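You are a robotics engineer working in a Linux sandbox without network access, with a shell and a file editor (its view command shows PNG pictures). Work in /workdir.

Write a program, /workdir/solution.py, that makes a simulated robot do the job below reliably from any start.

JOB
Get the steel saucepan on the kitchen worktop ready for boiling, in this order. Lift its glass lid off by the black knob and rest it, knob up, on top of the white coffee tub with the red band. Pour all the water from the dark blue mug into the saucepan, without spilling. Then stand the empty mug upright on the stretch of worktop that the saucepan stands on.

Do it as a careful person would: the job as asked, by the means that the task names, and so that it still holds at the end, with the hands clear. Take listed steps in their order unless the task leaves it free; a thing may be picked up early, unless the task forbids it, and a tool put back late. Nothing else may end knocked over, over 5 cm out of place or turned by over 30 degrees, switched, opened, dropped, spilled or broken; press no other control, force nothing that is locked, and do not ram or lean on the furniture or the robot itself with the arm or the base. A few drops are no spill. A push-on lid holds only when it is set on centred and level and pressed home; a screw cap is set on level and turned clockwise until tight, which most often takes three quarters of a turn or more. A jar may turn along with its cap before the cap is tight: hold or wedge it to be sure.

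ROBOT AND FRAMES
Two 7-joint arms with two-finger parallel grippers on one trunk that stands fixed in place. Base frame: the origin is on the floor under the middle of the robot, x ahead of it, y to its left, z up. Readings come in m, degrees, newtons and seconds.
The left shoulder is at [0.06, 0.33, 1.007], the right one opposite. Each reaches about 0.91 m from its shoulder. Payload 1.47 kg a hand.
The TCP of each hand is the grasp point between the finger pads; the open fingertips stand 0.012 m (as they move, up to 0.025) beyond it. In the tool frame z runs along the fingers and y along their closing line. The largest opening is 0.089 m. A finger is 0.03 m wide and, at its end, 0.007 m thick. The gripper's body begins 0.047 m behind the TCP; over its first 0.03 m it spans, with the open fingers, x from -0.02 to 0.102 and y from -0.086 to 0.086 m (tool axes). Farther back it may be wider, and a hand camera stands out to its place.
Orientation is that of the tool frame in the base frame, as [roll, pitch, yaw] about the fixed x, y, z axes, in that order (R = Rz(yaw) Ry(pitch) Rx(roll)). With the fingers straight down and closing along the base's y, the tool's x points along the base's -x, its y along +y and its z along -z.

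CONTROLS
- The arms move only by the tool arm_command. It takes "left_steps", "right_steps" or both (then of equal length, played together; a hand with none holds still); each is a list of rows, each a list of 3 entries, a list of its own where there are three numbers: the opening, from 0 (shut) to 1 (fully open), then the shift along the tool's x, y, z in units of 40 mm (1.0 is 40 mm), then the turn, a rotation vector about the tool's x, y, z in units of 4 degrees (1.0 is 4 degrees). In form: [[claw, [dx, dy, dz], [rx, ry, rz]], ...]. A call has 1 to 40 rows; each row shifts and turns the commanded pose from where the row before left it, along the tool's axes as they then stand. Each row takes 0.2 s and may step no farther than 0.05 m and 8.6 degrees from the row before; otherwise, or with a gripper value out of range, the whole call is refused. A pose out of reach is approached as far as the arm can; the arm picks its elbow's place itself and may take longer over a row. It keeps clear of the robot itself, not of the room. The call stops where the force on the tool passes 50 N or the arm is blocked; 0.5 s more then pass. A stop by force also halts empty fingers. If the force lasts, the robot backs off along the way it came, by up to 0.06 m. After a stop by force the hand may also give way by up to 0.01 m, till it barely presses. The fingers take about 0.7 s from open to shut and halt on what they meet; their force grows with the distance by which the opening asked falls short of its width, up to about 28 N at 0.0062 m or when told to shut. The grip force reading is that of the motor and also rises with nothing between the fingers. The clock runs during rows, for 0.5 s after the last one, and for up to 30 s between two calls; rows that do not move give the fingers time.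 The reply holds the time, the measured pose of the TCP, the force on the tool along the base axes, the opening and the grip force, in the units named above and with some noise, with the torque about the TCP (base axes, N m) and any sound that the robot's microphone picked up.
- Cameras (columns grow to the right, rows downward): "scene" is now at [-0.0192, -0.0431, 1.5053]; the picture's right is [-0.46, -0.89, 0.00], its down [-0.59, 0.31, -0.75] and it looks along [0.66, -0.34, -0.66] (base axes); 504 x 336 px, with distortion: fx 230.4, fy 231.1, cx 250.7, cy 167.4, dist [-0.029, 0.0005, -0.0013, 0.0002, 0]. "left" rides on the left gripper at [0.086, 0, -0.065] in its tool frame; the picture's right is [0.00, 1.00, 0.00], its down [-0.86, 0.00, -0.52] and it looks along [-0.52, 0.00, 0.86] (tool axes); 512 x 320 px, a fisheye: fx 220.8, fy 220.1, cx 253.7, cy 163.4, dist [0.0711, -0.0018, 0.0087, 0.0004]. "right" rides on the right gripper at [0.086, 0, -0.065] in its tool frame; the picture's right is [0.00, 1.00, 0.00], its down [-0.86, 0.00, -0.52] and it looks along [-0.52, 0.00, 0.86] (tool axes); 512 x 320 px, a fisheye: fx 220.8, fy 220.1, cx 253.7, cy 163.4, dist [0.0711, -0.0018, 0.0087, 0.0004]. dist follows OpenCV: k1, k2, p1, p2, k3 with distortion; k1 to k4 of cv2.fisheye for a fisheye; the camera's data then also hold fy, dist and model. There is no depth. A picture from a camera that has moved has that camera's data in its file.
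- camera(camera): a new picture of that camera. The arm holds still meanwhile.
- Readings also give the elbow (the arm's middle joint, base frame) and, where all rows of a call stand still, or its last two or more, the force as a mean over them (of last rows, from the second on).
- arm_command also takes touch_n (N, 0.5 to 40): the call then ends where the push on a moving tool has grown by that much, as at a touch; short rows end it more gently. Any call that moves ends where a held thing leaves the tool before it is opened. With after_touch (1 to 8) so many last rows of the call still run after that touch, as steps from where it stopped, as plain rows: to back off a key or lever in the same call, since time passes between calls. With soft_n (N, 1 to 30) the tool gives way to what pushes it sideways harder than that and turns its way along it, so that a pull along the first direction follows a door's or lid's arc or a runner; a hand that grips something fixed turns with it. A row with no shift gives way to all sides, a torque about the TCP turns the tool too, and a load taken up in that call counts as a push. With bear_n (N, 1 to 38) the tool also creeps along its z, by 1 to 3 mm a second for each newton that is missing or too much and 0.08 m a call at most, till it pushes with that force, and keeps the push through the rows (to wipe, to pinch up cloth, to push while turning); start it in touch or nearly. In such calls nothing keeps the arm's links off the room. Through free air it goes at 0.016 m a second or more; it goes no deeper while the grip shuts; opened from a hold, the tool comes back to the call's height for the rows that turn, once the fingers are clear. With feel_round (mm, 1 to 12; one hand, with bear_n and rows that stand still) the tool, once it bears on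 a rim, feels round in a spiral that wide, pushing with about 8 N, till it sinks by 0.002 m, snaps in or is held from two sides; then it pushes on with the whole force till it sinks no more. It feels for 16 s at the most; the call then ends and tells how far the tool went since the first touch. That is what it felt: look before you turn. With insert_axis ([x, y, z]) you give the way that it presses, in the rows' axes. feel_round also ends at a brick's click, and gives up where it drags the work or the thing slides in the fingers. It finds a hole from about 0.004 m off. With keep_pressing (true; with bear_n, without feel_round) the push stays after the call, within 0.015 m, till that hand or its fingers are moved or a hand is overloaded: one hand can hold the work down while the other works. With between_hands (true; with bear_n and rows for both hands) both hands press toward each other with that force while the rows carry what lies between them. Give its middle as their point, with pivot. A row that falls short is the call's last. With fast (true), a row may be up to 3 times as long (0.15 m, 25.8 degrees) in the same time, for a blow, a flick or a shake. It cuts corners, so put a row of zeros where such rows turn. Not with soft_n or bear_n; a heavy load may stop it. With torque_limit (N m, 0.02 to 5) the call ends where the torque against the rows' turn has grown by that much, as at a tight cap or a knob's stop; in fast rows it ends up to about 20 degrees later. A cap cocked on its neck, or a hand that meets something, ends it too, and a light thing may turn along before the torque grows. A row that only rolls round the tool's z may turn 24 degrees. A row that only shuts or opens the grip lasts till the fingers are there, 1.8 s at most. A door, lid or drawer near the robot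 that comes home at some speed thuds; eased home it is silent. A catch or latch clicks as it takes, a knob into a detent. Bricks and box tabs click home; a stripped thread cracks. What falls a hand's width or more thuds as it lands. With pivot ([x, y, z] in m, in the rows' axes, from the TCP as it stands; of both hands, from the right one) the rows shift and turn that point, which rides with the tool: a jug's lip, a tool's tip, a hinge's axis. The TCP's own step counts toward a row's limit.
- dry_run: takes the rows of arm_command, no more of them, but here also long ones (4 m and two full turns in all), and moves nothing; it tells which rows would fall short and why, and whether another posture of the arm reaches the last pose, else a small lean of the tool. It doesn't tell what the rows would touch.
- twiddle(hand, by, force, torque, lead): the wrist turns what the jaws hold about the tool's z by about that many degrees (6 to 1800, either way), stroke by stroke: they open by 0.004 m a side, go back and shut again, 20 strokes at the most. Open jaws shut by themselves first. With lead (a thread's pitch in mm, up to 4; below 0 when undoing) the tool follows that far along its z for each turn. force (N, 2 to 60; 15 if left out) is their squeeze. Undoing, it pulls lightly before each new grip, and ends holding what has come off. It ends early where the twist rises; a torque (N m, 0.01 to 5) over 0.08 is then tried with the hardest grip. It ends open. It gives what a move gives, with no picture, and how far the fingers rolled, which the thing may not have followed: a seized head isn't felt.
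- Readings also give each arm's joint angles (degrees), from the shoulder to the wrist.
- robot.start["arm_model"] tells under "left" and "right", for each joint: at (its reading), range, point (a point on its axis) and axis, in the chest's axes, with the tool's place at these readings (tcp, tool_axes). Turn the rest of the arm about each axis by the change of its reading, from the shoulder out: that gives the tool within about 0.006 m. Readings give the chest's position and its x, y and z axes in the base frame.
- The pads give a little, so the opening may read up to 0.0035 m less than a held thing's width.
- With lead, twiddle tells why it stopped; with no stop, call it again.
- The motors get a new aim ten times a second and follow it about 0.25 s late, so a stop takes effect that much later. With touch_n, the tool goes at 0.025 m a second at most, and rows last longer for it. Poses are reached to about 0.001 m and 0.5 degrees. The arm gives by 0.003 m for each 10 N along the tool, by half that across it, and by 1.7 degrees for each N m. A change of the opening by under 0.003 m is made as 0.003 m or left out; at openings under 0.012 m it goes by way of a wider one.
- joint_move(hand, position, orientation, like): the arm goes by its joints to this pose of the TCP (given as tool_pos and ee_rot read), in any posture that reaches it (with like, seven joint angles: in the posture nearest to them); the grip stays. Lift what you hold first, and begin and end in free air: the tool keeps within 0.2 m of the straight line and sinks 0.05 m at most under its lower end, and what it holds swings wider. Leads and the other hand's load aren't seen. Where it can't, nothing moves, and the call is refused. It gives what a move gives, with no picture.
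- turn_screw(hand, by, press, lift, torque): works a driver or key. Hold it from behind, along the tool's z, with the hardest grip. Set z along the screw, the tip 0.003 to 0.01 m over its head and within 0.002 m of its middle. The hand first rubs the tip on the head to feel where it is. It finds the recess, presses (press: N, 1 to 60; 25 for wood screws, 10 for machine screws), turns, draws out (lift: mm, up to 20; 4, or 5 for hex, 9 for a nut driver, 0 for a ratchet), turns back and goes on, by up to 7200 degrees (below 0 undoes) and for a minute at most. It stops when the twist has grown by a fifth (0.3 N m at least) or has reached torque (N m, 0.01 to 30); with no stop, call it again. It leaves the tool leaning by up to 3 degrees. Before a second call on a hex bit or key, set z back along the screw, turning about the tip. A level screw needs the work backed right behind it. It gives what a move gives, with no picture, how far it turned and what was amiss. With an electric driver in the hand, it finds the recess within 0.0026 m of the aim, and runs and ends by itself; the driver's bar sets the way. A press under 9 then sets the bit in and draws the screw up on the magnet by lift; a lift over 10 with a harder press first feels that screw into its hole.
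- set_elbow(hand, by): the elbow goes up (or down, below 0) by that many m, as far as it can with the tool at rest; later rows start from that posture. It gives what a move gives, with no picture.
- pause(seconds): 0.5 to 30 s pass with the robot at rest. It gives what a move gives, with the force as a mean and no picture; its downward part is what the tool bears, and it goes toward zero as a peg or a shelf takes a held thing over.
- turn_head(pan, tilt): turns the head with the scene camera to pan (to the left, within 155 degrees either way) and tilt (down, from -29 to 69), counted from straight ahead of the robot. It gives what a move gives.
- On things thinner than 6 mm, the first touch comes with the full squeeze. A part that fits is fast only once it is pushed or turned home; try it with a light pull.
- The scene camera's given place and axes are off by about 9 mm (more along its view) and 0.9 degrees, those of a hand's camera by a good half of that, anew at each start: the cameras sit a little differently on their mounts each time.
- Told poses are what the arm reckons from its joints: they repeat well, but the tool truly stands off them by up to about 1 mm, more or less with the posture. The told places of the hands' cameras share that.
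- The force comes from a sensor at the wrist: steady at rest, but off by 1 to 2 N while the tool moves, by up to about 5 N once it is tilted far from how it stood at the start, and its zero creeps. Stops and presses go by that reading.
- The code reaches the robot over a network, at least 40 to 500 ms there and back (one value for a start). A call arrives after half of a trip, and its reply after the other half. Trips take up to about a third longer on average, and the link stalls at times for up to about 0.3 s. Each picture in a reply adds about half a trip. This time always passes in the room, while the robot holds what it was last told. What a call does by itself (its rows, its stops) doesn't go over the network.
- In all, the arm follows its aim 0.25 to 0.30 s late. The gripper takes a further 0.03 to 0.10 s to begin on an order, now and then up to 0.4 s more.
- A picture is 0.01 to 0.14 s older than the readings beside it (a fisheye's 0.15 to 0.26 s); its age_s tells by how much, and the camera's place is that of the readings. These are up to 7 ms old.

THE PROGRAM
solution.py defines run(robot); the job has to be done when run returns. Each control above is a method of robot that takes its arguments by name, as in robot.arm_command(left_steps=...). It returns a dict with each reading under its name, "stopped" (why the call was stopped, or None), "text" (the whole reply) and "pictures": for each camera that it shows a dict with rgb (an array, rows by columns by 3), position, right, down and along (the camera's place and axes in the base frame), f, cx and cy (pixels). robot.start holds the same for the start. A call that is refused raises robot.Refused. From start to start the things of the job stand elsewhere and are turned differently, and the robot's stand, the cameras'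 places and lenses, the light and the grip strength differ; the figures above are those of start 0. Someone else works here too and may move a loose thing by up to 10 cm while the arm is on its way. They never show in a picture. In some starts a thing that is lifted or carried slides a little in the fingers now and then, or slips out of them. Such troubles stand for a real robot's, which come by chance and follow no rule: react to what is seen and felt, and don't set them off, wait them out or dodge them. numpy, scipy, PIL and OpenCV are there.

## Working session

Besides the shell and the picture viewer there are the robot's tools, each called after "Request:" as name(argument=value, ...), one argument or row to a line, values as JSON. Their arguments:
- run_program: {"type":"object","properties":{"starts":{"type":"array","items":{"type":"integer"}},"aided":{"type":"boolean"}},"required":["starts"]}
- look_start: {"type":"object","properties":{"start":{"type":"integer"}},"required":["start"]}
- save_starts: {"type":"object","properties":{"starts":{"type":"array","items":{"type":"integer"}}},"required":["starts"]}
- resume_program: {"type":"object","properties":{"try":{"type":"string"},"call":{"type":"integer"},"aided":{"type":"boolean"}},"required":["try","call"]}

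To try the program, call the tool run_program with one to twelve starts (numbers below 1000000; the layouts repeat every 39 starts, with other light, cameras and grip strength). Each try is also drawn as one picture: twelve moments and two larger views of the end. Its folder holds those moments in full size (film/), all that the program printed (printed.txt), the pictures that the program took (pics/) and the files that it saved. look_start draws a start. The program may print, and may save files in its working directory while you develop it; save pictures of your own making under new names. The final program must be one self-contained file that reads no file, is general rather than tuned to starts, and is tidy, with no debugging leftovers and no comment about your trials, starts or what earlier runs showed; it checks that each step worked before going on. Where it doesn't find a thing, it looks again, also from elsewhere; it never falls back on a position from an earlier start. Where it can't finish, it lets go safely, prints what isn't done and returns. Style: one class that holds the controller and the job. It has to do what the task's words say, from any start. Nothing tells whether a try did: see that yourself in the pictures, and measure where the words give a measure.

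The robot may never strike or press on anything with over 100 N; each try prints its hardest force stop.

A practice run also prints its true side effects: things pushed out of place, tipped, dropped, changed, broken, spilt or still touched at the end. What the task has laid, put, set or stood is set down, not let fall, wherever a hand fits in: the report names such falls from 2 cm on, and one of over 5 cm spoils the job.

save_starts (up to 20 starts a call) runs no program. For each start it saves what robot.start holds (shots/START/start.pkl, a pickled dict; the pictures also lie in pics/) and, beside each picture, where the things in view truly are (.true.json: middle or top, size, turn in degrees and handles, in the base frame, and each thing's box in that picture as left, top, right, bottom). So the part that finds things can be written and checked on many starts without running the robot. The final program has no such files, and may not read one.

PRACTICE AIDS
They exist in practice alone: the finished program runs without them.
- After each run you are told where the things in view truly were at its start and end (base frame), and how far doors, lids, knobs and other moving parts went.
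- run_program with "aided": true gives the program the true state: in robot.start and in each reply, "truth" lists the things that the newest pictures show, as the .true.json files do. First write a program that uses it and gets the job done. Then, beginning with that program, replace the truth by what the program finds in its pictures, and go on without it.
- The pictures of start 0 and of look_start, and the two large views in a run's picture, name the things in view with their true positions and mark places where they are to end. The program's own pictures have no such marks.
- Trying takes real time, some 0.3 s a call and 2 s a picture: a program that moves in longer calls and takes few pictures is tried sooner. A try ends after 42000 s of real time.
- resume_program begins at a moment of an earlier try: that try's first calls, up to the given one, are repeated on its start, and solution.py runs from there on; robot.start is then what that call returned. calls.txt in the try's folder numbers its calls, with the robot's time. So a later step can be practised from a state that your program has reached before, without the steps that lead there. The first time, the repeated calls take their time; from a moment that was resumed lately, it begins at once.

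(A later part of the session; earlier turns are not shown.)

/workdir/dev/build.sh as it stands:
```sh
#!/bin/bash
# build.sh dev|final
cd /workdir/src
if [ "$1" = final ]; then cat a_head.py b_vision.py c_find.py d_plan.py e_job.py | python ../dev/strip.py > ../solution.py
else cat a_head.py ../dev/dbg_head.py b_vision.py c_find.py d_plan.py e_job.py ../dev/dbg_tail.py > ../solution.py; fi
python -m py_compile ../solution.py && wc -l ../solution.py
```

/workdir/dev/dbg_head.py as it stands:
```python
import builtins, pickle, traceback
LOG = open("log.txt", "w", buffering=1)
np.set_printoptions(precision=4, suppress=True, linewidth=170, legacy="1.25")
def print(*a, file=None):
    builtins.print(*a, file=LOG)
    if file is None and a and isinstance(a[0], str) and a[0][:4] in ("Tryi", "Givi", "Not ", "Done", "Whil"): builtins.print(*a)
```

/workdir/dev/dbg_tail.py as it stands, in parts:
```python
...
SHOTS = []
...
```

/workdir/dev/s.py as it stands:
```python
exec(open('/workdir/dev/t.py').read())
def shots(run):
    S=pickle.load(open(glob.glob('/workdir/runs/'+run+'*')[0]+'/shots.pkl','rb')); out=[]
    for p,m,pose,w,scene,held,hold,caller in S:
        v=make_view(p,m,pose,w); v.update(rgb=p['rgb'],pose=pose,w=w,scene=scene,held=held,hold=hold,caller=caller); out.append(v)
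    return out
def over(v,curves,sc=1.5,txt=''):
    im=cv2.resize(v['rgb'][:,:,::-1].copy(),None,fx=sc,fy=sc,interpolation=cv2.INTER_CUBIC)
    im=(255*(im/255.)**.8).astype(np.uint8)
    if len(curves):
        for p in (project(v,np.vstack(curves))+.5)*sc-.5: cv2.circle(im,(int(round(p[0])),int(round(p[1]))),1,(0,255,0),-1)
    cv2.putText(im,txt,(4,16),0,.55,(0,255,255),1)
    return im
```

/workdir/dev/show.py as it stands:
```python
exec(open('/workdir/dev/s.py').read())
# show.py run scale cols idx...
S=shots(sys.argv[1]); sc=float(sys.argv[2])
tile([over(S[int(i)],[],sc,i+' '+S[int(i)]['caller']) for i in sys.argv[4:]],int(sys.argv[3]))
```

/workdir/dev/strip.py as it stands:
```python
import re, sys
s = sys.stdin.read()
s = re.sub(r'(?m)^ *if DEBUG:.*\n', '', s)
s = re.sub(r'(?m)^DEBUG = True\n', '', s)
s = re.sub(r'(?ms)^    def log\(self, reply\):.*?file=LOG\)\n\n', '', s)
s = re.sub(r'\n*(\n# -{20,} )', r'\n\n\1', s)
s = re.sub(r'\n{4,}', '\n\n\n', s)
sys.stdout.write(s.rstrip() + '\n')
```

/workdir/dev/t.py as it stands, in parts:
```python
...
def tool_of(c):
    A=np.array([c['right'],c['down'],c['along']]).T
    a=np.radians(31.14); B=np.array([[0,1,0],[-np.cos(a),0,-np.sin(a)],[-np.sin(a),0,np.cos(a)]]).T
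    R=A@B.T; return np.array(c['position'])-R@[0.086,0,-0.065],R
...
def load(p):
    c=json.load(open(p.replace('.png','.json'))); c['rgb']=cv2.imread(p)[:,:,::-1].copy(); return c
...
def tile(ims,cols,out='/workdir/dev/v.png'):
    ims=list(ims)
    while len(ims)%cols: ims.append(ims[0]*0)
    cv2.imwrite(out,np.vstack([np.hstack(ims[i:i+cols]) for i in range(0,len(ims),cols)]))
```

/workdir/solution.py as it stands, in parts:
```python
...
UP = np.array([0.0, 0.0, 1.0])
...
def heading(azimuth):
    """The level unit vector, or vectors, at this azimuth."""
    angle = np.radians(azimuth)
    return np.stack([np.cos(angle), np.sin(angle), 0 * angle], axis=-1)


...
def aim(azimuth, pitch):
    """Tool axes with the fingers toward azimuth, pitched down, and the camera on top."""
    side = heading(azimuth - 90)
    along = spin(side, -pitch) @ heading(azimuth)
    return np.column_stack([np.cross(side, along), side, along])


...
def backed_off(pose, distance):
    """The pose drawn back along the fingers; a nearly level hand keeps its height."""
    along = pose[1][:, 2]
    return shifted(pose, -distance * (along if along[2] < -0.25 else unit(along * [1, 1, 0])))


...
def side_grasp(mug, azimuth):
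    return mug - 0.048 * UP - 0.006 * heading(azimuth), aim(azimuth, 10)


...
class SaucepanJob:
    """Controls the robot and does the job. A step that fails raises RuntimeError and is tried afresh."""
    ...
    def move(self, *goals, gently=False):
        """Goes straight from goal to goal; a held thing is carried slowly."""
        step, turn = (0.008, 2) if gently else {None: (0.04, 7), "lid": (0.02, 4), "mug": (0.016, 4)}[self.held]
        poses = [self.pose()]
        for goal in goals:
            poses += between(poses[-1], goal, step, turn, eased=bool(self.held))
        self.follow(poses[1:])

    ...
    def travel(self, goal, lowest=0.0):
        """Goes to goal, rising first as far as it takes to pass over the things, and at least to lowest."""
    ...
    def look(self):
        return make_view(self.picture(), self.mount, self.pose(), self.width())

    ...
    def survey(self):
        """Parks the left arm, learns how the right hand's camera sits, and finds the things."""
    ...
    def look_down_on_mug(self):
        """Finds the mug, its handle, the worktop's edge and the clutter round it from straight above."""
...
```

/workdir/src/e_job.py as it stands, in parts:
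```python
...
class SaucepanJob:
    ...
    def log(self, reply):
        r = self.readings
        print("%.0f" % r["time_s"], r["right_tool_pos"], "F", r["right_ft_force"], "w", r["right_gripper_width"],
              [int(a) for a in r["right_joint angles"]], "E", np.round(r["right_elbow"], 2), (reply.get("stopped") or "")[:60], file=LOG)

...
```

Request:
run_program(
  starts=[200,201,202,203,204,205,206,207,208,209,210,211],
)

```text
start 200: the program ran to its end; ended at 136 s after 63 calls; force stops 0; side effects: none; picture: runs/030_start200/film.png
truly, at the start (base frame, m): saucepan lid middle [0.544, -0.276, 1.008], turned -135.0 degrees; coffee tub middle [0.788, -0.202, 1.004], turned -135.0 degrees; mug middle [0.688, -0.075, 0.959], turned -3.0 degrees; saucepan middle [0.494, -0.326, 0.951], turned -135.0 degrees; left kitchen worktop top [0.75, -0.336, 0.91], turned -135.0 degrees; striped dish towel middle [0.629, -0.361, 1.379], its own corners [[0.62, -0.345, 1.164], [0.622, -0.402, 1.18], [0.559, -0.344, 1.581], [0.679, -0.34, 1.492]], 14% lying open
truly, at the end (base frame, m): saucepan lid middle [0.792, -0.201, 1.126], turned -132.0 degrees; coffee tub middle [0.788, -0.202, 1.004], turned -136.0 degrees; mug middle [0.641, -0.146, 0.959], turned -40.0 degrees; saucepan middle [0.494, -0.326, 0.951], turned -135.0 degrees; left kitchen worktop top [0.75, -0.336, 0.91], turned -135.0 degrees; lid middle [0.788, -0.202, 1.096], turned -136.0 degrees; striped dish towel middle [0.629, -0.361, 1.379], its own corners [[0.62, -0.345, 1.164], [0.622, -0.402, 1.18], [0.559, -0.344, 1.581], [0.679, -0.34, 1.492]], 14% lying open; plastic cup middle [0.813, 0.021, 0.965], turned -135.0 degrees
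Done.

start 201: the program ran to its end; ended at 167 s after 76 calls; force stops 0; side effects: none; picture: runs/030_start201/film.png
truly, at the start (base frame, m): saucepan lid middle [0.545, -0.346, 1.008], turned -135.0 degrees; coffee tub middle [0.788, -0.272, 1.004], turned -135.0 degrees; mug middle [0.638, -0.193, 0.959], turned 63.0 degrees; saucepan middle [0.495, -0.396, 0.951], turned -135.0 degrees; left kitchen worktop top [0.75, -0.407, 0.91], turned -135.0 degrees; striped dish towel middle [0.629, -0.432, 1.379], its own corners [[0.62, -0.416, 1.164], [0.622, -0.473, 1.18], [0.559, -0.415, 1.581], [0.679, -0.41, 1.492]], 14% lying open
truly, at the end (base frame, m): saucepan lid middle [0.787, -0.273, 1.126], turned -132.0 degrees; coffee tub middle [0.788, -0.272, 1.004], turned -135.0 degrees; mug middle [0.638, -0.205, 0.959], turned -18.0 degrees; saucepan middle [0.494, -0.396, 0.951], turned -135.0 degrees; left kitchen worktop top [0.75, -0.407, 0.91], turned -135.0 degrees; lid middle [0.788, -0.272, 1.096], turned -135.0 degrees; plastic cup middle [0.813, -0.049, 0.965], turned -135.0 degrees; striped dish towel middle [0.629, -0.432, 1.379], its own corners [[0.62, -0.416, 1.164], [0.622, -0.473, 1.18], [0.559, -0.415, 1.581], [0.679, -0.41, 1.492]], 14% lying open
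truly, parts that move: left kitchen cupboard door turns from 0 (shut) to 94 (open) degrees: 0 at the start, 0 to 0 on the way, 0 at the end
Done.

start 202: the program ran to its end; ended at 126 s after 62 calls; force stops 0; side effects: none; picture: runs/030_start202/film.png
truly, at the start (base frame, m): saucepan lid middle [0.509, -0.311, 1.008], turned -135.0 degrees; coffee tub middle [0.738, -0.22, 1.004], turned 143.0 degrees; mug middle [0.584, -0.143, 0.959], turned -110.0 degrees; saucepan middle [0.459, -0.361, 0.951], turned -135.0 degrees; left kitchen worktop top [0.715, -0.371, 0.91], turned -135.0 degrees; striped dish towel middle [0.593, -0.397, 1.379], its own corners [[0.585, -0.381, 1.164], [0.586, -0.437, 1.18], [0.524, -0.379, 1.581], [0.644, -0.375, 1.492]], 14% lying open
truly, at the end (base frame, m): saucepan lid middle [0.737, -0.221, 1.126], turned -134.0 degrees; coffee tub middle [0.738, -0.221, 1.004], turned 143.0 degrees; mug middle [0.591, -0.195, 0.959], turned -90.0 degrees; saucepan middle [0.459, -0.361, 0.951], turned -135.0 degrees; left kitchen worktop top [0.715, -0.371, 0.91], turned -135.0 degrees; lid middle [0.738, -0.221, 1.096], turned 143.0 degrees; striped dish towel middle [0.593, -0.397, 1.379], its own corners [[0.585, -0.381, 1.164], [0.586, -0.437, 1.18], [0.524, -0.379, 1.581], [0.644, -0.375, 1.492]], 14% lying open; plastic cup middle [0.778, -0.014, 0.965], turned -135.0 degrees
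truly, parts that move: left kitchen cupboard door turns from 0 (shut) to 94 (open) degrees: 0 at the start, 0 to 0 on the way, 0 at the end
Done.

start 203: the program ran to its end; ended at 509 s after 255 calls; force stops 0; side effects: mug navy broken; spilled 151 ml or g; mug navy was dropped, not set down; something was spilt; picture: runs/030_start203/film.png
truly, at the start (base frame, m): saucepan lid middle [0.509, -0.311, 1.008], turned -135.0 degrees; coffee tub middle [0.753, -0.237, 1.004], turned -135.0 degrees; mug middle [0.616, -0.113, 0.959], turned -174.0 degrees; saucepan middle [0.459, -0.361, 0.951], turned -135.0 degrees; left kitchen worktop top [0.715, -0.372, 0.91], turned -135.0 degrees; striped dish towel middle [0.593, -0.397, 1.379], its own corners [[0.585, -0.381, 1.164], [0.586, -0.437, 1.18], [0.524, -0.379, 1.581], [0.643, -0.375, 1.492]], 14% lying open
truly, at the end (base frame, m): saucepan lid middle [0.759, -0.234, 1.126], turned -135.0 degrees; coffee tub middle [0.753, -0.237, 1.004], turned -135.0 degrees; mug middle [-3.788, -9.087, -60.022], turned -160.0 degrees; saucepan middle [0.46, -0.36, 0.951], turned -135.0 degrees; left kitchen worktop top [0.715, -0.372, 0.91], turned -135.0 degrees; striped dish towel middle [0.593, -0.397, 1.379], its own corners [[0.585, -0.381, 1.164], [0.586, -0.437, 1.18], [0.524, -0.379, 1.581], [0.643, -0.375, 1.492]], 14% lying open; slotted spoon middle [0.752, -0.509, 1.081], turned 150.0 degrees; wooden spoon middle [0.762, -0.57, 1.068], turned -136.0 degrees; lid middle [0.753, -0.237, 1.096], turned -135.0 degrees
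truly, parts that move: tap spout turns from 0 (shut) to 60 (open) degrees: 0 at the start, 0 to 0 on the way, 0 at the end
Trying again: the mug has slid too far in the fingers to pour from it
Trying again: the mug has slid too far in the fingers to pour from it
Trying again: the mug slipped out of the fingers
Trying again: the mug is not to be seen
Trying again: the mug is not to be seen
Trying again: the mug is not to be seen
Trying again: the mug is not to be seen
Trying again: the mug is not to be seen
Trying again: the mug is not to be seen
Trying again: the mug is not to be seen
Trying again: the mug is not to be seen
Giving up: too many attempts
Not done: the water is not poured; the mug is not stood down

start 204: the program ran to its end; ended at 145 s after 62 calls; force stops 0; side effects: none; picture: runs/030_start204/film.png
truly, at the start (base frame, m): saucepan lid middle [0.509, -0.311, 1.008], turned -135.0 degrees; coffee tub middle [0.753, -0.237, 1.004], turned -135.0 degrees; mug middle [0.645, -0.087, 0.959], turned -29.0 degrees; saucepan middle [0.459, -0.361, 0.951], turned -135.0 degrees; left kitchen worktop top [0.715, -0.371, 0.91], turned -135.0 degrees; striped dish towel middle [0.593, -0.397, 1.379], its own corners [[0.585, -0.381, 1.164], [0.586, -0.437, 1.18], [0.524, -0.379, 1.581], [0.644, -0.375, 1.492]], 14% lying open
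truly, at the end (base frame, m): saucepan lid middle [0.754, -0.238, 1.126], turned -136.0 degrees; coffee tub middle [0.753, -0.236, 1.004], turned -134.0 degrees; mug middle [0.598, -0.184, 0.959], turned -60.0 degrees; saucepan middle [0.459, -0.361, 0.951], turned -135.0 degrees; left kitchen worktop top [0.715, -0.371, 0.91], turned -135.0 degrees; lid middle [0.753, -0.236, 1.096], turned -134.0 degrees; striped dish towel middle [0.593, -0.397, 1.379], its own corners [[0.585, -0.381, 1.164], [0.586, -0.437, 1.18], [0.524, -0.379, 1.581], [0.644, -0.375, 1.492]], 14% lying open; plastic cup middle [0.778, -0.014, 0.965], turned -135.0 degrees
Done.

start 205: the program ran to its end; ended at 132 s after 62 calls; force stops 0; side effects: none; picture: runs/030_start205/film.png
truly, at the start (base frame, m): saucepan lid middle [0.509, -0.311, 1.008], turned -135.0 degrees; coffee tub middle [0.753, -0.237, 1.004], turned -135.0 degrees; mug middle [0.627, -0.116, 0.959], turned 55.0 degrees; saucepan middle [0.459, -0.361, 0.951], turned -135.0 degrees; left kitchen worktop top [0.715, -0.371, 0.91], turned -135.0 degrees; striped dish towel middle [0.593, -0.397, 1.379], its own corners [[0.585, -0.381, 1.164], [0.586, -0.437, 1.18], [0.524, -0.379, 1.581], [0.644, -0.375, 1.492]], 14% lying open; lid middle [0.753, -0.237, 1.096], turned -135.0 degrees; plastic cup middle [0.778, -0.014, 0.965], turned -135.0 degrees
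truly, at the end (base frame, m): saucepan lid middle [0.752, -0.237, 1.126], turned -135.0 degrees; coffee tub middle [0.753, -0.237, 1.004], turned -135.0 degrees; mug middle [0.596, -0.167, 0.959], turned 11.0 degrees; saucepan middle [0.459, -0.361, 0.951], turned -135.0 degrees; left kitchen worktop top [0.715, -0.371, 0.91], turned -135.0 degrees; lid middle [0.753, -0.237, 1.096], turned -135.0 degrees; striped dish towel middle [0.593, -0.397, 1.379], its own corners [[0.585, -0.381, 1.164], [0.586, -0.437, 1.18], [0.524, -0.379, 1.581], [0.644, -0.375, 1.492]], 14% lying open; plastic cup middle [0.778, -0.014, 0.965], turned -135.0 degrees
truly, parts that move: left kitchen cupboard door turns from 0 (shut) to 94 (open) degrees: 0 at the start, 0 to 0 on the way, 0 at the end
Done.

start 206: the program ran to its end; ended at 230 s after 118 calls; force stops 0; side effects: none; picture: runs/030_start206/film.png
truly, at the start (base frame, m): saucepan lid middle [0.58, -0.311, 1.008], turned -135.0 degrees; coffee tub middle [0.844, -0.225, 1.004], turned 42.0 degrees; mug middle [0.681, -0.157, 0.959], turned 137.0 degrees; saucepan middle [0.53, -0.361, 0.951], turned -135.0 degrees; left kitchen worktop top [0.785, -0.371, 0.91], turned -135.0 degrees
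truly, at the end (base frame, m): saucepan lid middle [0.846, -0.224, 1.126], turned -134.0 degrees; coffee tub middle [0.844, -0.225, 1.004], turned 42.0 degrees; mug middle [0.674, -0.185, 0.959], turned -67.0 degrees; saucepan middle [0.529, -0.361, 0.951], turned -136.0 degrees; left kitchen worktop top [0.785, -0.371, 0.91], turned -135.0 degrees; striped dish towel middle [0.664, -0.397, 1.379], its own corners [[0.655, -0.381, 1.164], [0.657, -0.437, 1.18], [0.595, -0.379, 1.581], [0.714, -0.375, 1.492]], 14% lying open; lid middle [0.844, -0.225, 1.096], turned 42.0 degrees; plastic cup middle [0.849, -0.014, 0.965], turned -135.0 degrees
Trying again: the lid slipped out of the fingers
Trying again: the lid slipped out of the fingers
Done.

start 207: the program ran to its end; ended at 129 s after 62 calls; force stops 0; side effects: none; picture: runs/030_start207/film.png
truly, at the start (base frame, m): saucepan lid middle [0.545, -0.346, 1.008], turned -135.0 degrees; coffee tub middle [0.788, -0.272, 1.004], turned -135.0 degrees; mug middle [0.641, -0.154, 0.959], turned -53.0 degrees; saucepan middle [0.495, -0.396, 0.951], turned -135.0 degrees; left kitchen worktop top [0.75, -0.407, 0.91], turned -135.0 degrees; striped dish towel middle [0.629, -0.432, 1.379], its own corners [[0.62, -0.416, 1.164], [0.622, -0.473, 1.18], [0.559, -0.415, 1.581], [0.679, -0.41, 1.492]], 14% lying open
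truly, at the end (base frame, m): saucepan lid middle [0.792, -0.27, 1.126], turned -135.0 degrees; coffee tub middle [0.788, -0.273, 1.004], turned -136.0 degrees; mug middle [0.636, -0.224, 0.959], turned -65.0 degrees; saucepan middle [0.495, -0.396, 0.951], turned -135.0 degrees; left kitchen worktop top [0.75, -0.407, 0.91], turned -135.0 degrees; lid middle [0.788, -0.273, 1.096], turned -136.0 degrees; plastic cup middle [0.813, -0.049, 0.965], turned -135.0 degrees; striped dish towel middle [0.629, -0.432, 1.379], its own corners [[0.62, -0.416, 1.164], [0.622, -0.473, 1.18], [0.559, -0.415, 1.581], [0.679, -0.41, 1.492]], 14% lying open
Done.

start 208: the program ran to its end; ended at 180 s after 78 calls; force stops 0; side effects: none; picture: runs/030_start208/film.png
truly, at the start (base frame, m): saucepan lid middle [0.509, -0.311, 1.008], turned -135.0 degrees; coffee tub middle [0.772, -0.219, 1.004], turned 130.0 degrees; mug middle [0.631, -0.125, 0.959], turned -152.0 degrees; saucepan middle [0.459, -0.361, 0.951], turned -135.0 degrees; left kitchen worktop top [0.715, -0.371, 0.91], turned -135.0 degrees; striped dish towel middle [0.593, -0.397, 1.379], its own corners [[0.585, -0.381, 1.164], [0.586, -0.437, 1.18], [0.524, -0.379, 1.581], [0.644, -0.375, 1.492]], 14% lying open
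truly, at the end (base frame, m): saucepan lid middle [0.771, -0.219, 1.126], turned -131.0 degrees; coffee tub middle [0.772, -0.22, 1.004], turned 129.0 degrees; mug middle [0.591, -0.194, 0.959], turned -74.0 degrees; saucepan middle [0.459, -0.361, 0.951], turned -135.0 degrees; left kitchen worktop top [0.715, -0.371, 0.91], turned -135.0 degrees; lid middle [0.772, -0.22, 1.096], turned 129.0 degrees; striped dish towel middle [0.593, -0.397, 1.379], its own corners [[0.585, -0.381, 1.164], [0.586, -0.437, 1.18], [0.524, -0.379, 1.581], [0.644, -0.375, 1.492]], 14% lying open; plastic cup middle [0.778, -0.014, 0.965], turned -135.0 degrees
Done.

start 209: the program ran to its end; ended at 126 s after 62 calls; force stops 0; side effects: none; picture: runs/030_start209/film.png
truly, at the start (base frame, m): saucepan lid middle [0.545, -0.346, 1.008], turned -135.0 degrees; coffee tub middle [0.768, -0.283, 1.004], turned 49.0 degrees; mug middle [0.682, -0.127, 0.959], turned -112.0 degrees; saucepan middle [0.495, -0.396, 0.951], turned -135.0 degrees; left kitchen worktop top [0.75, -0.407, 0.91], turned -135.0 degrees
truly, at the end (base frame, m): saucepan lid middle [0.769, -0.284, 1.126], turned -135.0 degrees; coffee tub middle [0.768, -0.283, 1.004], turned 49.0 degrees; mug middle [0.628, -0.228, 0.959], turned -92.0 degrees; saucepan middle [0.495, -0.396, 0.951], turned -135.0 degrees; left kitchen worktop top [0.75, -0.407, 0.91], turned -135.0 degrees; lid middle [0.768, -0.283, 1.096], turned 49.0 degrees; plastic cup middle [0.813, -0.049, 0.965], turned -135.0 degrees; striped dish towel middle [0.629, -0.432, 1.379], its own corners [[0.62, -0.416, 1.164], [0.622, -0.473, 1.18], [0.559, -0.415, 1.581], [0.679, -0.41, 1.492]], 14%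 lying open
Done.

start 210: the program ran to its end; ended at 143 s after 62 calls; force stops 0; side effects: none; picture: runs/030_start210/film.png
truly, at the start (base frame, m): saucepan lid middle [0.509, -0.382, 1.008], turned -135.0 degrees; coffee tub middle [0.753, -0.307, 1.004], turned -135.0 degrees; mug middle [0.628, -0.21, 0.959], turned 31.0 degrees; saucepan middle [0.459, -0.432, 0.951], turned -135.0 degrees; left kitchen worktop top [0.715, -0.442, 0.91], turned -135.0 degrees; striped dish towel middle [0.593, -0.467, 1.379], its own corners [[0.585, -0.451, 1.164], [0.586, -0.508, 1.18], [0.524, -0.45, 1.581], [0.644, -0.446, 1.492]], 14% lying open
truly, at the end (base frame, m): saucepan lid middle [0.759, -0.306, 1.126], turned -134.0 degrees; coffee tub middle [0.753, -0.308, 1.004], turned -135.0 degrees; mug middle [0.613, -0.233, 0.959], turned 14.0 degrees; saucepan middle [0.459, -0.432, 0.951], turned -135.0 degrees; left kitchen worktop top [0.715, -0.442, 0.91], turned -135.0 degrees; lid middle [0.753, -0.308, 1.096], turned -135.0 degrees; plastic cup middle [0.778, -0.085, 0.965], turned -135.0 degrees; striped dish towel middle [0.593, -0.467, 1.379], its own corners [[0.585, -0.451, 1.164], [0.586, -0.508, 1.18], [0.524, -0.45, 1.581], [0.644, -0.446, 1.492]], 14% lying open
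Done.

start 211: the program ran to its end; ended at 129 s after 62 calls; force stops 0; side effects: none; picture: runs/030_start211/film.png
truly, at the start (base frame, m): saucepan lid middle [0.509, -0.311, 1.008], turned -135.0 degrees; coffee tub middle [0.753, -0.237, 1.004], turned -135.0 degrees; mug middle [0.629, -0.134, 0.959], turned 21.0 degrees; saucepan middle [0.459, -0.361, 0.951], turned -135.0 degrees; left kitchen worktop top [0.715, -0.372, 0.91], turned -135.0 degrees; striped dish towel middle [0.593, -0.397, 1.379], its own corners [[0.585, -0.381, 1.164], [0.586, -0.437, 1.18], [0.524, -0.379, 1.581], [0.643, -0.375, 1.492]], 14% lying open
truly, at the end (base frame, m): saucepan lid middle [0.755, -0.235, 1.126], turned -135.0 degrees; coffee tub middle [0.753, -0.237, 1.004], turned -135.0 degrees; mug middle [0.609, -0.171, 0.959], turned -3.0 degrees; saucepan middle [0.459, -0.361, 0.951], turned -135.0 degrees; left kitchen worktop top [0.715, -0.372, 0.91], turned -135.0 degrees; lid middle [0.753, -0.237, 1.096], turned -135.0 degrees; striped dish towel middle [0.593, -0.397, 1.379], its own corners [[0.585, -0.381, 1.164], [0.586, -0.437, 1.18], [0.524, -0.379, 1.581], [0.643, -0.375, 1.492]], 14% lying open; plastic cup middle [0.778, -0.014, 0.965], turned -135.0 degrees
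Done.
```

```bash
cd /workdir && ls runs/030_start203 runs/030_start203/film runs/030_start203/pics | head -120; sed -n 1,175p runs/030_start203/calls.txt | cut -c1-150 | paste - - - - | column -t | head -60
```

```text
runs/030_start203:
calls.txt
film
film.png
pics
printed.txt
solution.py

runs/030_start203/film:
00_0s.png
01_28s.png
02_55s.png
03_80s.png
04_106s.png
05_140s.png
06_180s.png
07_227s.png
08_289s.png
09_344s.png
10_430s.png
11_509s.png

runs/030_start203/pics:
000_left.json
000_left.png
000_right.json
000_right.png
000_scene.json
000_scene.png
005_right.json
005_right.png
007_right.json
007_right.png
010_right.json
010_right.png
012_right.json
012_right.png
015_right.json
015_right.png
019_right.json
019_right.png
023_right.json
023_right.png
025_right.json
025_right.png
028_right.json
028_right.png
036_right.json
036_right.png
038_right.json
038_right.png
041_right.json
041_right.png
045_right.json
045_right.png
059_right.json
059_right.png
062_right.json
062_right.png
066_right.json
066_right.png
069_right.json
069_right.png
072_right.json
072_right.png
074_right.json
074_right.png
084_right.json
084_right.png
086_right.json
086_right.png
090_right.json
090_right.png
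094_right.json
094_right.png
096_right.json
096_right.png
099_right.json
099_right.png
108_right.json
108_right.png
111_right.json
111_right.png
114_right.json
114_right.png
118_right.json
118_right.png
120_right.json
120_right.png
129_right.json
129_right.png
133_right.json
133_right.png
135_right.json
135_right.png
137_right.json
137_right.png
139_right.json
139_right.png
142_right.json
142_right.png
144_right.json
144_right.png
146_right.json
146_right.png
151_right.json
151_right.png
154_right.json
154_right.png
156_right.json
156_right.png
159_right.json
159_right.png
161_right.json
161_right.png
163_right.json
163_right.png
165_right.json
165_right.png
168_right.jsonbash: column: command not found
```

View /workdir/runs/030_start203/film.png

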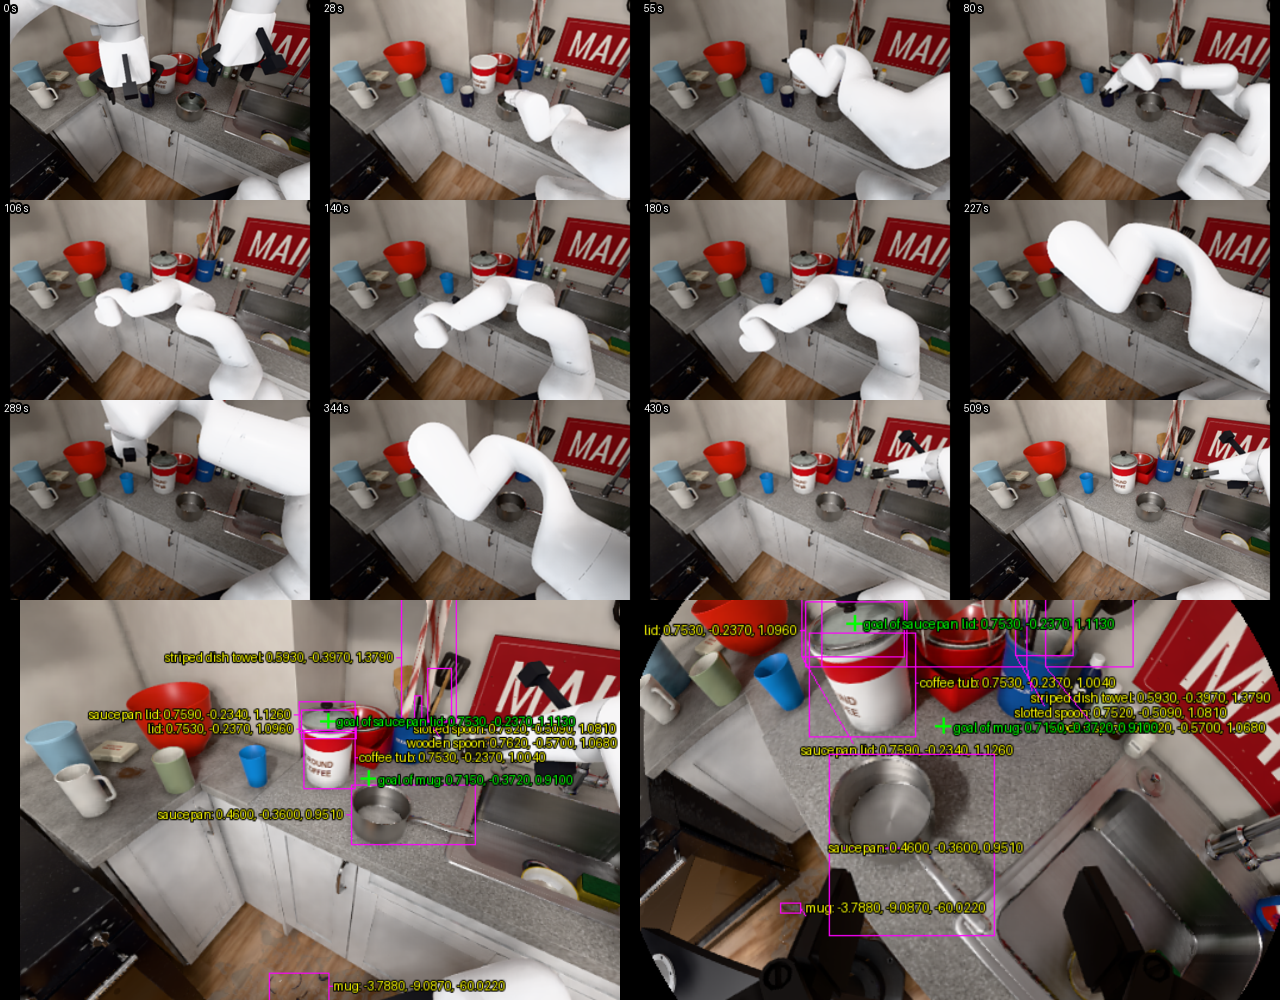

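```bash
cd /workdir && sed -n 60,135p runs/030_start203/calls.txt | cut -c1-110; python - <<'E'
exec(open('/workdir/dev/t.py').read())
ims=[]
for n in (66,69,72,74,84,90,94,96,99,108,111,114,118,120,129,133):
    c=load(f'/workdir/runs/030_start203/pics/{n:03d}_right.png'); t=tool_of(c)
    im=cv2.resize(c['rgb'][:,:,::-1].copy(),None,fx=.75,fy=.75); cv2.putText(im,f'{n} {np.round(t[0],3)}',(4,14),0,.45,(0,255,255),1); ims.append(im)
tile(ims,4)
E
```

```text
60 123.6 s arm_command
61 125.2 s arm_command
62 128.3 s arm_command
63 129.7 s arm_command
64 133.1 s arm_command
65 135.5 s arm_command
66 135.8 s camera
67 140.1 s arm_command
68 140.3 s camera
69 142.0 s arm_command
70 145.9 s arm_command
71 146.2 s camera
72 148.4 s arm_command
73 151.4 s arm_command
74 151.6 s camera
75 154.6 s arm_command
76 154.8 s camera
77 157.3 s arm_command
78 157.6 s camera
79 159.9 s arm_command
80 163.2 s arm_command
81 164.7 s arm_command
82 167.9 s arm_command
83 169.3 s arm_command
84 172.7 s arm_command
85 175.1 s arm_command
86 175.4 s camera
87 179.5 s arm_command
88 179.8 s camera
89 181.4 s arm_command
90 185.4 s arm_command
91 185.6 s camera
92 188.1 s arm_command
93 190.5 s arm_command
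94 190.7 s camera
95 193.3 s arm_command
96 193.6 s camera
97 194.4 s dry_run
98 195.8 s pause
99 198.2 s arm_command
100 199.8 s arm_command
101 201.8 s arm_command
102 205.2 s arm_command
103 207.6 s arm_command
104 207.8 s camera
105 210.6 s arm_command
106 213.6 s arm_command
107 213.8 s camera
108 216.4 s arm_command
109 216.7 s camera
110 219.3 s arm_command
111 219.5 s camera
112 223.3 s arm_command
113 223.6 s camera
114 227.3 s arm_command
115 227.6 s camera
116 231.4 s arm_command
117 231.6 s camera
118 236.0 s arm_command
119 236.2 s camera
120 238.9 s arm_command
121 242.5 s arm_command
122 244.9 s arm_command
123 245.1 s camera
124 247.7 s arm_command
125 250.7 s arm_command
126 250.9 s camera
127 253.5 s arm_command
128 253.8 s camera
129 256.4 s arm_command
130 256.6 s camera
131 260.5 s arm_command
132 260.7 s camera
133 264.4 s arm_command
134 264.7 s camera
135 268.4 s arm_command
```

View /workdir/dev/v.png

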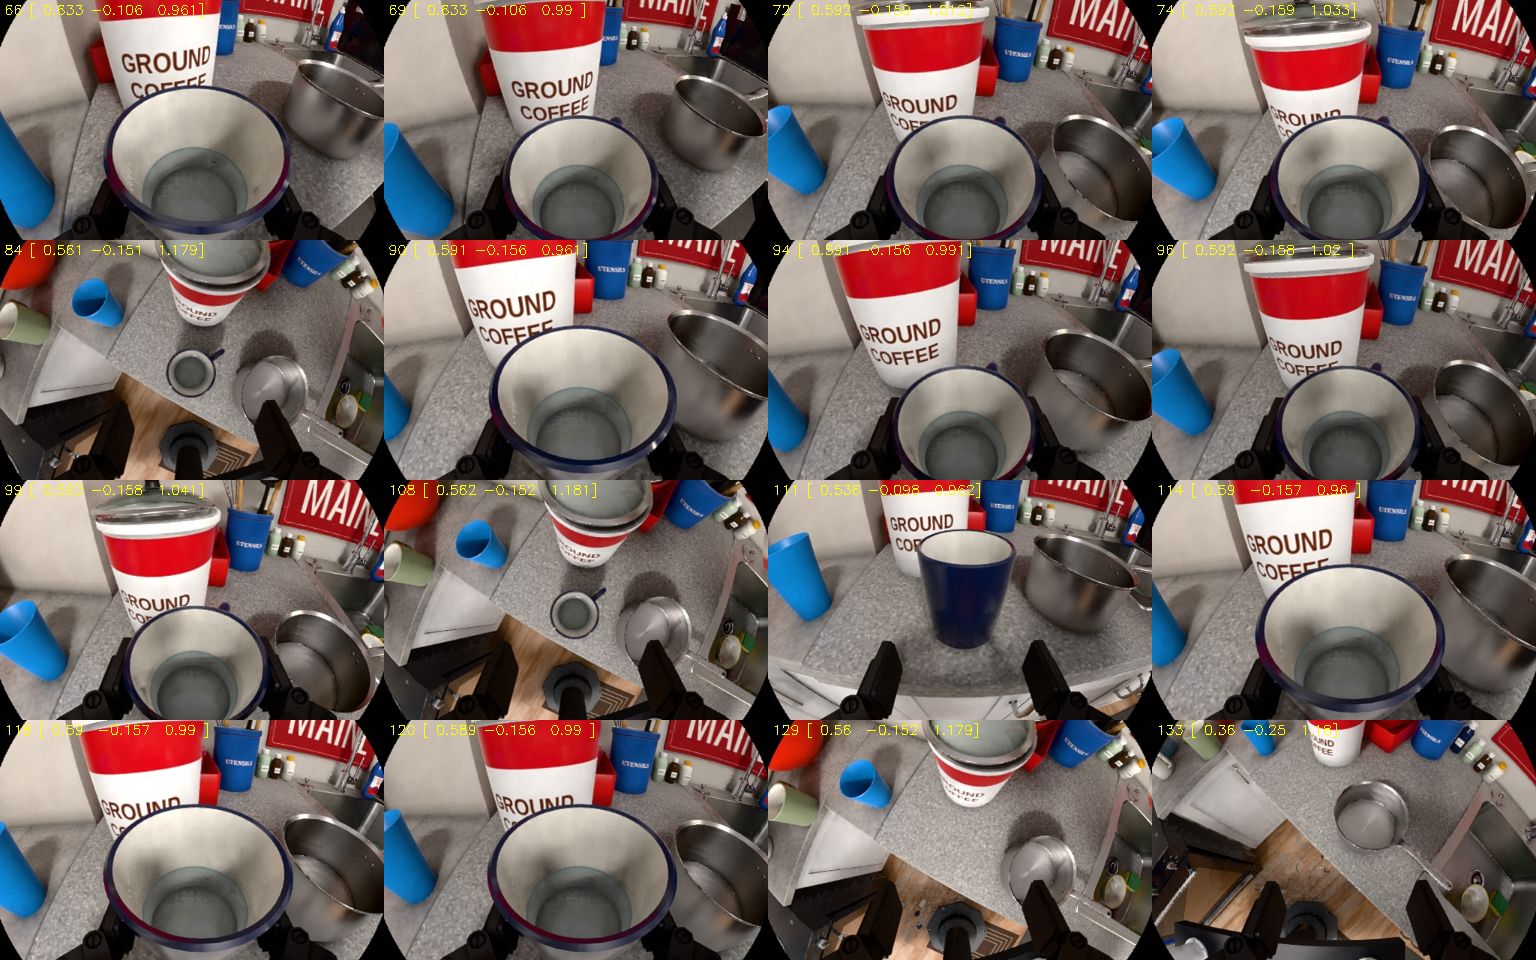

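```bash
cd /workdir && for d in runs/01[4-7]_* runs/02[5-9]_* runs/030_*; do n=$(grep -c "slipped\|slid" $d/printed.txt); if [ $n -gt 0 ]; then echo "$d: $(grep "slipped\|slid" $d/printed.txt | sed 's/Trying again: the //; s/ of the fingers//; s/ in the fingers to pour from it//' | tr '\n' ';')"; fi; done; ls -d runs/01[4-7]_* runs/02[5-9]_* runs/030_* | wc -l; grep -h "^hold\|^side\|Trying\|^[0-9]" runs/029_start98/log.txt | sed -n '/side/,+22p' | head -30 | cut -c1-150
```

```text
runs/014_start0: lid slipped out;mug slipped out;
runs/016_start10: lid slipped out;lid slipped out;
runs/017_start44: mug slipped out;
runs/017_start48: mug slipped out;
runs/017_start51: mug slipped out;
runs/025_start51: mug has slid down so far that the water would run over a finger;mug slipped out;
runs/025_start64: mug has slid down so far that the water would run over a finger;
runs/025_start71: lid slipped out;
runs/025_start73: mug slipped out;
runs/026_start48: lid slipped out;lid slipped out;
runs/026_start73: mug has slid too far;
runs/026_start76: lid slipped out;lid slipped out;
runs/028_start98: lid slipped out;lid slipped out;lid slipped out;
runs/029_start98: lid slipped out;lid slipped out;mug has slid too far;
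runs/030_start203: mug has slid too far;mug has slid too far;mug slipped out;
runs/030_start206: lid slipped out;lid slipped out;
69
side -10.0 8.0
169 [0.5775, -0.0586, 0.9603] F [0.4, 0.1, -0.4] w 0.0883 [-11, 21, 59, 130, -120, 74, 137] E [ 0.2  -0.31  1.27] 
171 [0.5932, -0.0607, 0.9614] F [0.3, -0.1, -0.2] w 0.0883 [-11, 23, 57, 128, -122, 74, 136] E [ 0.21 -0.31  1.26] 
174 [0.6563, -0.072, 0.96] F [0.1, -0.1, -0.6] w 0.0883 [-11, 30, 52, 119, -129, 69, 133] E [ 0.24 -0.32  1.24] 
179 [0.6563, -0.0718, 0.9899] F [0.5, -0.1, -5.0] w 0.0797 [-13, 26, 54, 118, -125, 66, 131] E [ 0.22 -0.33  1.26] 
hold [48.731   0.1323 -2.0834] 0.2393845134729597
184 [0.6286, -0.1263, 0.9937] F [2.6, 1.7, 4.4] w 0.0813 [-1, 33, 52, 109, -104, 97, 129] E [ 0.25 -0.29  1.23] 
hold [15.3607  0.5077  2.3297] 0.4220487938795317
Trying again: the mug has slid too far in the fingers to pour from it
187 [0.628, -0.128, 1.0096] F [0.4, -0.2, -5.0] w 0.0813 [-2, 31, 53, 109, -103, 96, 128] E [ 0.24 -0.3   1.24] 
hold [15.2257  0.3757  1.9725] 0.3179125922042092
190 [0.63, -0.1287, 1.0137] F [0.3, -0.1, -5.2] w 0.0813 [-2, 30, 53, 109, -103, 95, 127] E [ 0.24 -0.3   1.24] 
192 [0.6297, -0.1292, 0.9939] F [0.9, -0.1, -4.3] w 0.0806 [-3, 32, 53, 110, -104, 96, 129] E [ 0.25 -0.3   1.24] stopped in row 6 (right hand): the f
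197 [0.5677, -0.0773, 0.9937] F [0.3, -0.2, -0.6] w 0.089 [4, 32, 55, 110, -98, 104, 132] E [ 0.24 -0.27  1.24] 
201 [0.5094, -0.0596, 1.24] F [0.2, 0.0, -0.5] w 0.089 [-17, -4, 54, 84, -18, 78, 48] E [ 0.08 -0.29  1.3 ] 
204 [0.599, -0.1238, 1.1797] F [0.3, 0.0, -0.5] w 0.089 [-20, 0, 50, 93, -27, 62, 51] E [ 0.11 -0.3   1.3 ] 
side -40.0 4.0
208 [0.5671, -0.0781, 0.9598] F [0.6, -0.1, -0.3] w 0.089 [11, 34, 47, 110, -97, 102, 135] E [ 0.24 -0.25  1.23] 
210 [0.5788, -0.0863, 0.9613] F [0.5, -0.4, -0.5] w 0.089 [10, 33, 46, 110, -98, 101, 135] E [ 0.24 -0.26  1.23] 
214 [0.6291, -0.1277, 0.9605] F [0.3, 0.1, -0.5] w 0.089 [5, 33, 43, 109, -103, 94, 133] E [ 0.25 -0.28  1.23] 
220 [0.6288, -0.1281, 0.9904] F [0.5, 0.0, -5.3] w 0.0797 [3, 30, 45, 109, -102, 93, 129] E [ 0.24 -0.28  1.24] 
hold [48.1489  0.2833 -1.8374] 0.14512463742628398
222 [0.6281, -0.1277, 0.9901] F [0.6, -0.2, -5.1] w 0.0797 [3, 30, 45, 109, -101, 93, 130] E [ 0.24 -0.28  1.24] 
side -40.0 2.0
264 [0.5667, -0.0766, 0.9605] F [0.7, 0.1, -0.4] w 0.089 [21, 29, 34, 110, -92, 95, 136] E [ 0.22 -0.24  1.24] 
266 [0.5775, -0.0866, 0.9608] F [0.6, 0.0, -0.6] w 0.089 [21, 29, 33, 110, -93, 95, 135] E [ 0.22 -0.24  1.24] 
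270 [0.6277, -0.127, 0.9615] F [0.5, 0.2, -0.5] w 0.089 [16, 29, 30, 109, -97, 87, 134] E [ 0.23 -0.25  1.24] 
274 [0.628, -0.1272, 0.9911] F [0.5, -0.1, -5.1] w 0.0794 [15, 25, 30, 109, -96, 87, 131] E [ 0.22 -0.26  1.25] 
hold [46.9144  0.14   -1.6386] 0.38063353088037777
277 [0.6268, -0.1271, 0.9914] F [0.5, -0.1, -5.1] w 0.0794 [15, 25, 30, 109, -96, 87, 131] E [ 0.22 -0.26  1.25] 
```

```bash
cd /workdir && python - <<'E'
exec(open('/workdir/dev/s.py').read())
# find close side views of the mug with its handle about sideways
out=[]
for d in sorted(glob.glob('/workdir/runs/02[5679]_*')+glob.glob('/workdir/runs/017_*')):
    try: S=pickle.load(open(d+'/shots.pkl','rb'))
    except Exception as e: continue
    L=open(d+'/log.txt').read()
    import re
    sides=re.findall(r'side (\S+) (\S+)',L)
    for i,s in enumerate(S):
        if s[-1]=='take' and s[2][0][2]<0.975 and sides: out.append((abs(float(sides[-1][1])),d.split('/')[-1],i,sides[-1]))
out.sort(reverse=True); print(out[:8])
E
```

```text
[(50.0, '017_start54', 7, ('-20.0', '50.0')), (38.0, '025_start67', 10, ('-60.0', '-38.0')), (38.0, '017_start52', 10, ('-60.0', '-38.0')), (34.0, '025_start70', 10, ('-50.0', '-34.0')), (34.0, '017_start57', 10, ('-60.0', '-34.0')), (33.0, '017_start43', 7, ('-5.0', '33.0')), (32.0, '017_start50', 10, ('-60.0', '-32.0')), (25.0, '025_start71', 15, ('-55.0', '-25.0'))]
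```

```bash
cd /workdir && cp solution.py dev/final_v1.py && cp -r src dev/src_v1 && cat > dev/exp_handle.py <<'E'

def run(robot):
    j = SaucepanJob(robot)
    try:
        j.survey()
        j.look_down_on_mug()
        mug = j.scene["mug"]; az = j.handle + 90
        print("Trying", mug, j.handle)
        right = heading(az - 90)
        j.travel(backed_off(side_grasp(mug, az), 0.08)); j.look()
        for back, z, pitch, side in ((0.09, -0.075, -10, 0.05), (0.13, -0.085, -10, 0.05), (0.07, -0.06, 0, 0.05)):
            j.move((mug + z * UP - back * heading(az) + side * right, aim(az, pitch))); j.look()
    finally:
        pickle.dump(SHOTS, open("shots.pkl", "wb"))
E
sed -i 's/((0.09, -0.075, -10, 0.05), (0.13, -0.085, -10, 0.05), (0.07, -0.06, 0, 0.05))/((0.08, -0.05, 0, 0.05), (0.15, -0.06, -5, 0.05), (0.20, -0.10, -15, 0.05))/' dev/exp_handle.py
dev/build.sh dev; cat dev/exp_handle.py >> solution.py
```

```text
1226 ../solution.py
```

Request:
run_program(
  starts=[202],
)

```text
start 202: the program ran to its end; ended at 30 s after 20 calls; force stops 0; side effects: none; picture: runs/031_start202/film.png
truly, at the start (base frame, m): saucepan lid middle [0.509, -0.311, 1.008], turned -135.0 degrees; coffee tub middle [0.738, -0.22, 1.004], turned 143.0 degrees; mug middle [0.584, -0.143, 0.959], turned -110.0 degrees; saucepan middle [0.459, -0.361, 0.951], turned -135.0 degrees; left kitchen worktop top [0.715, -0.371, 0.91], turned -135.0 degrees; striped dish towel middle [0.593, -0.397, 1.379], its own corners [[0.585, -0.381, 1.164], [0.586, -0.437, 1.18], [0.524, -0.379, 1.581], [0.644, -0.375, 1.492]], 14% lying open
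truly, at the end (base frame, m): saucepan lid middle [0.509, -0.311, 1.008], turned -135.0 degrees; coffee tub middle [0.738, -0.22, 1.004], turned 143.0 degrees; mug middle [0.584, -0.143, 0.959], turned -110.0 degrees; saucepan middle [0.459, -0.361, 0.951], turned -135.0 degrees; left kitchen worktop top [0.715, -0.371, 0.91], turned -135.0 degrees; plastic cup middle [0.778, -0.014, 0.965], turned -135.0 degrees; lid middle [0.738, -0.22, 1.096], turned 143.0 degrees; left kitchen cupboard door middle [0.58, -0.137, 0.51], turned to 0.0 degrees (shut 0.0, open 94.0)
truly, parts that move: left kitchen cupboard door turns from 0 (shut) to 94 (open) degrees: 0 at the start, 0 to 0 on the way, 0 at the end
Trying [ 0.5892 -0.1238  1.0083] -108.0
```

```bash
cd /workdir && python dev/show.py 031_start202 1.5 2 1 2 3 4
```

```text
(no output)
```

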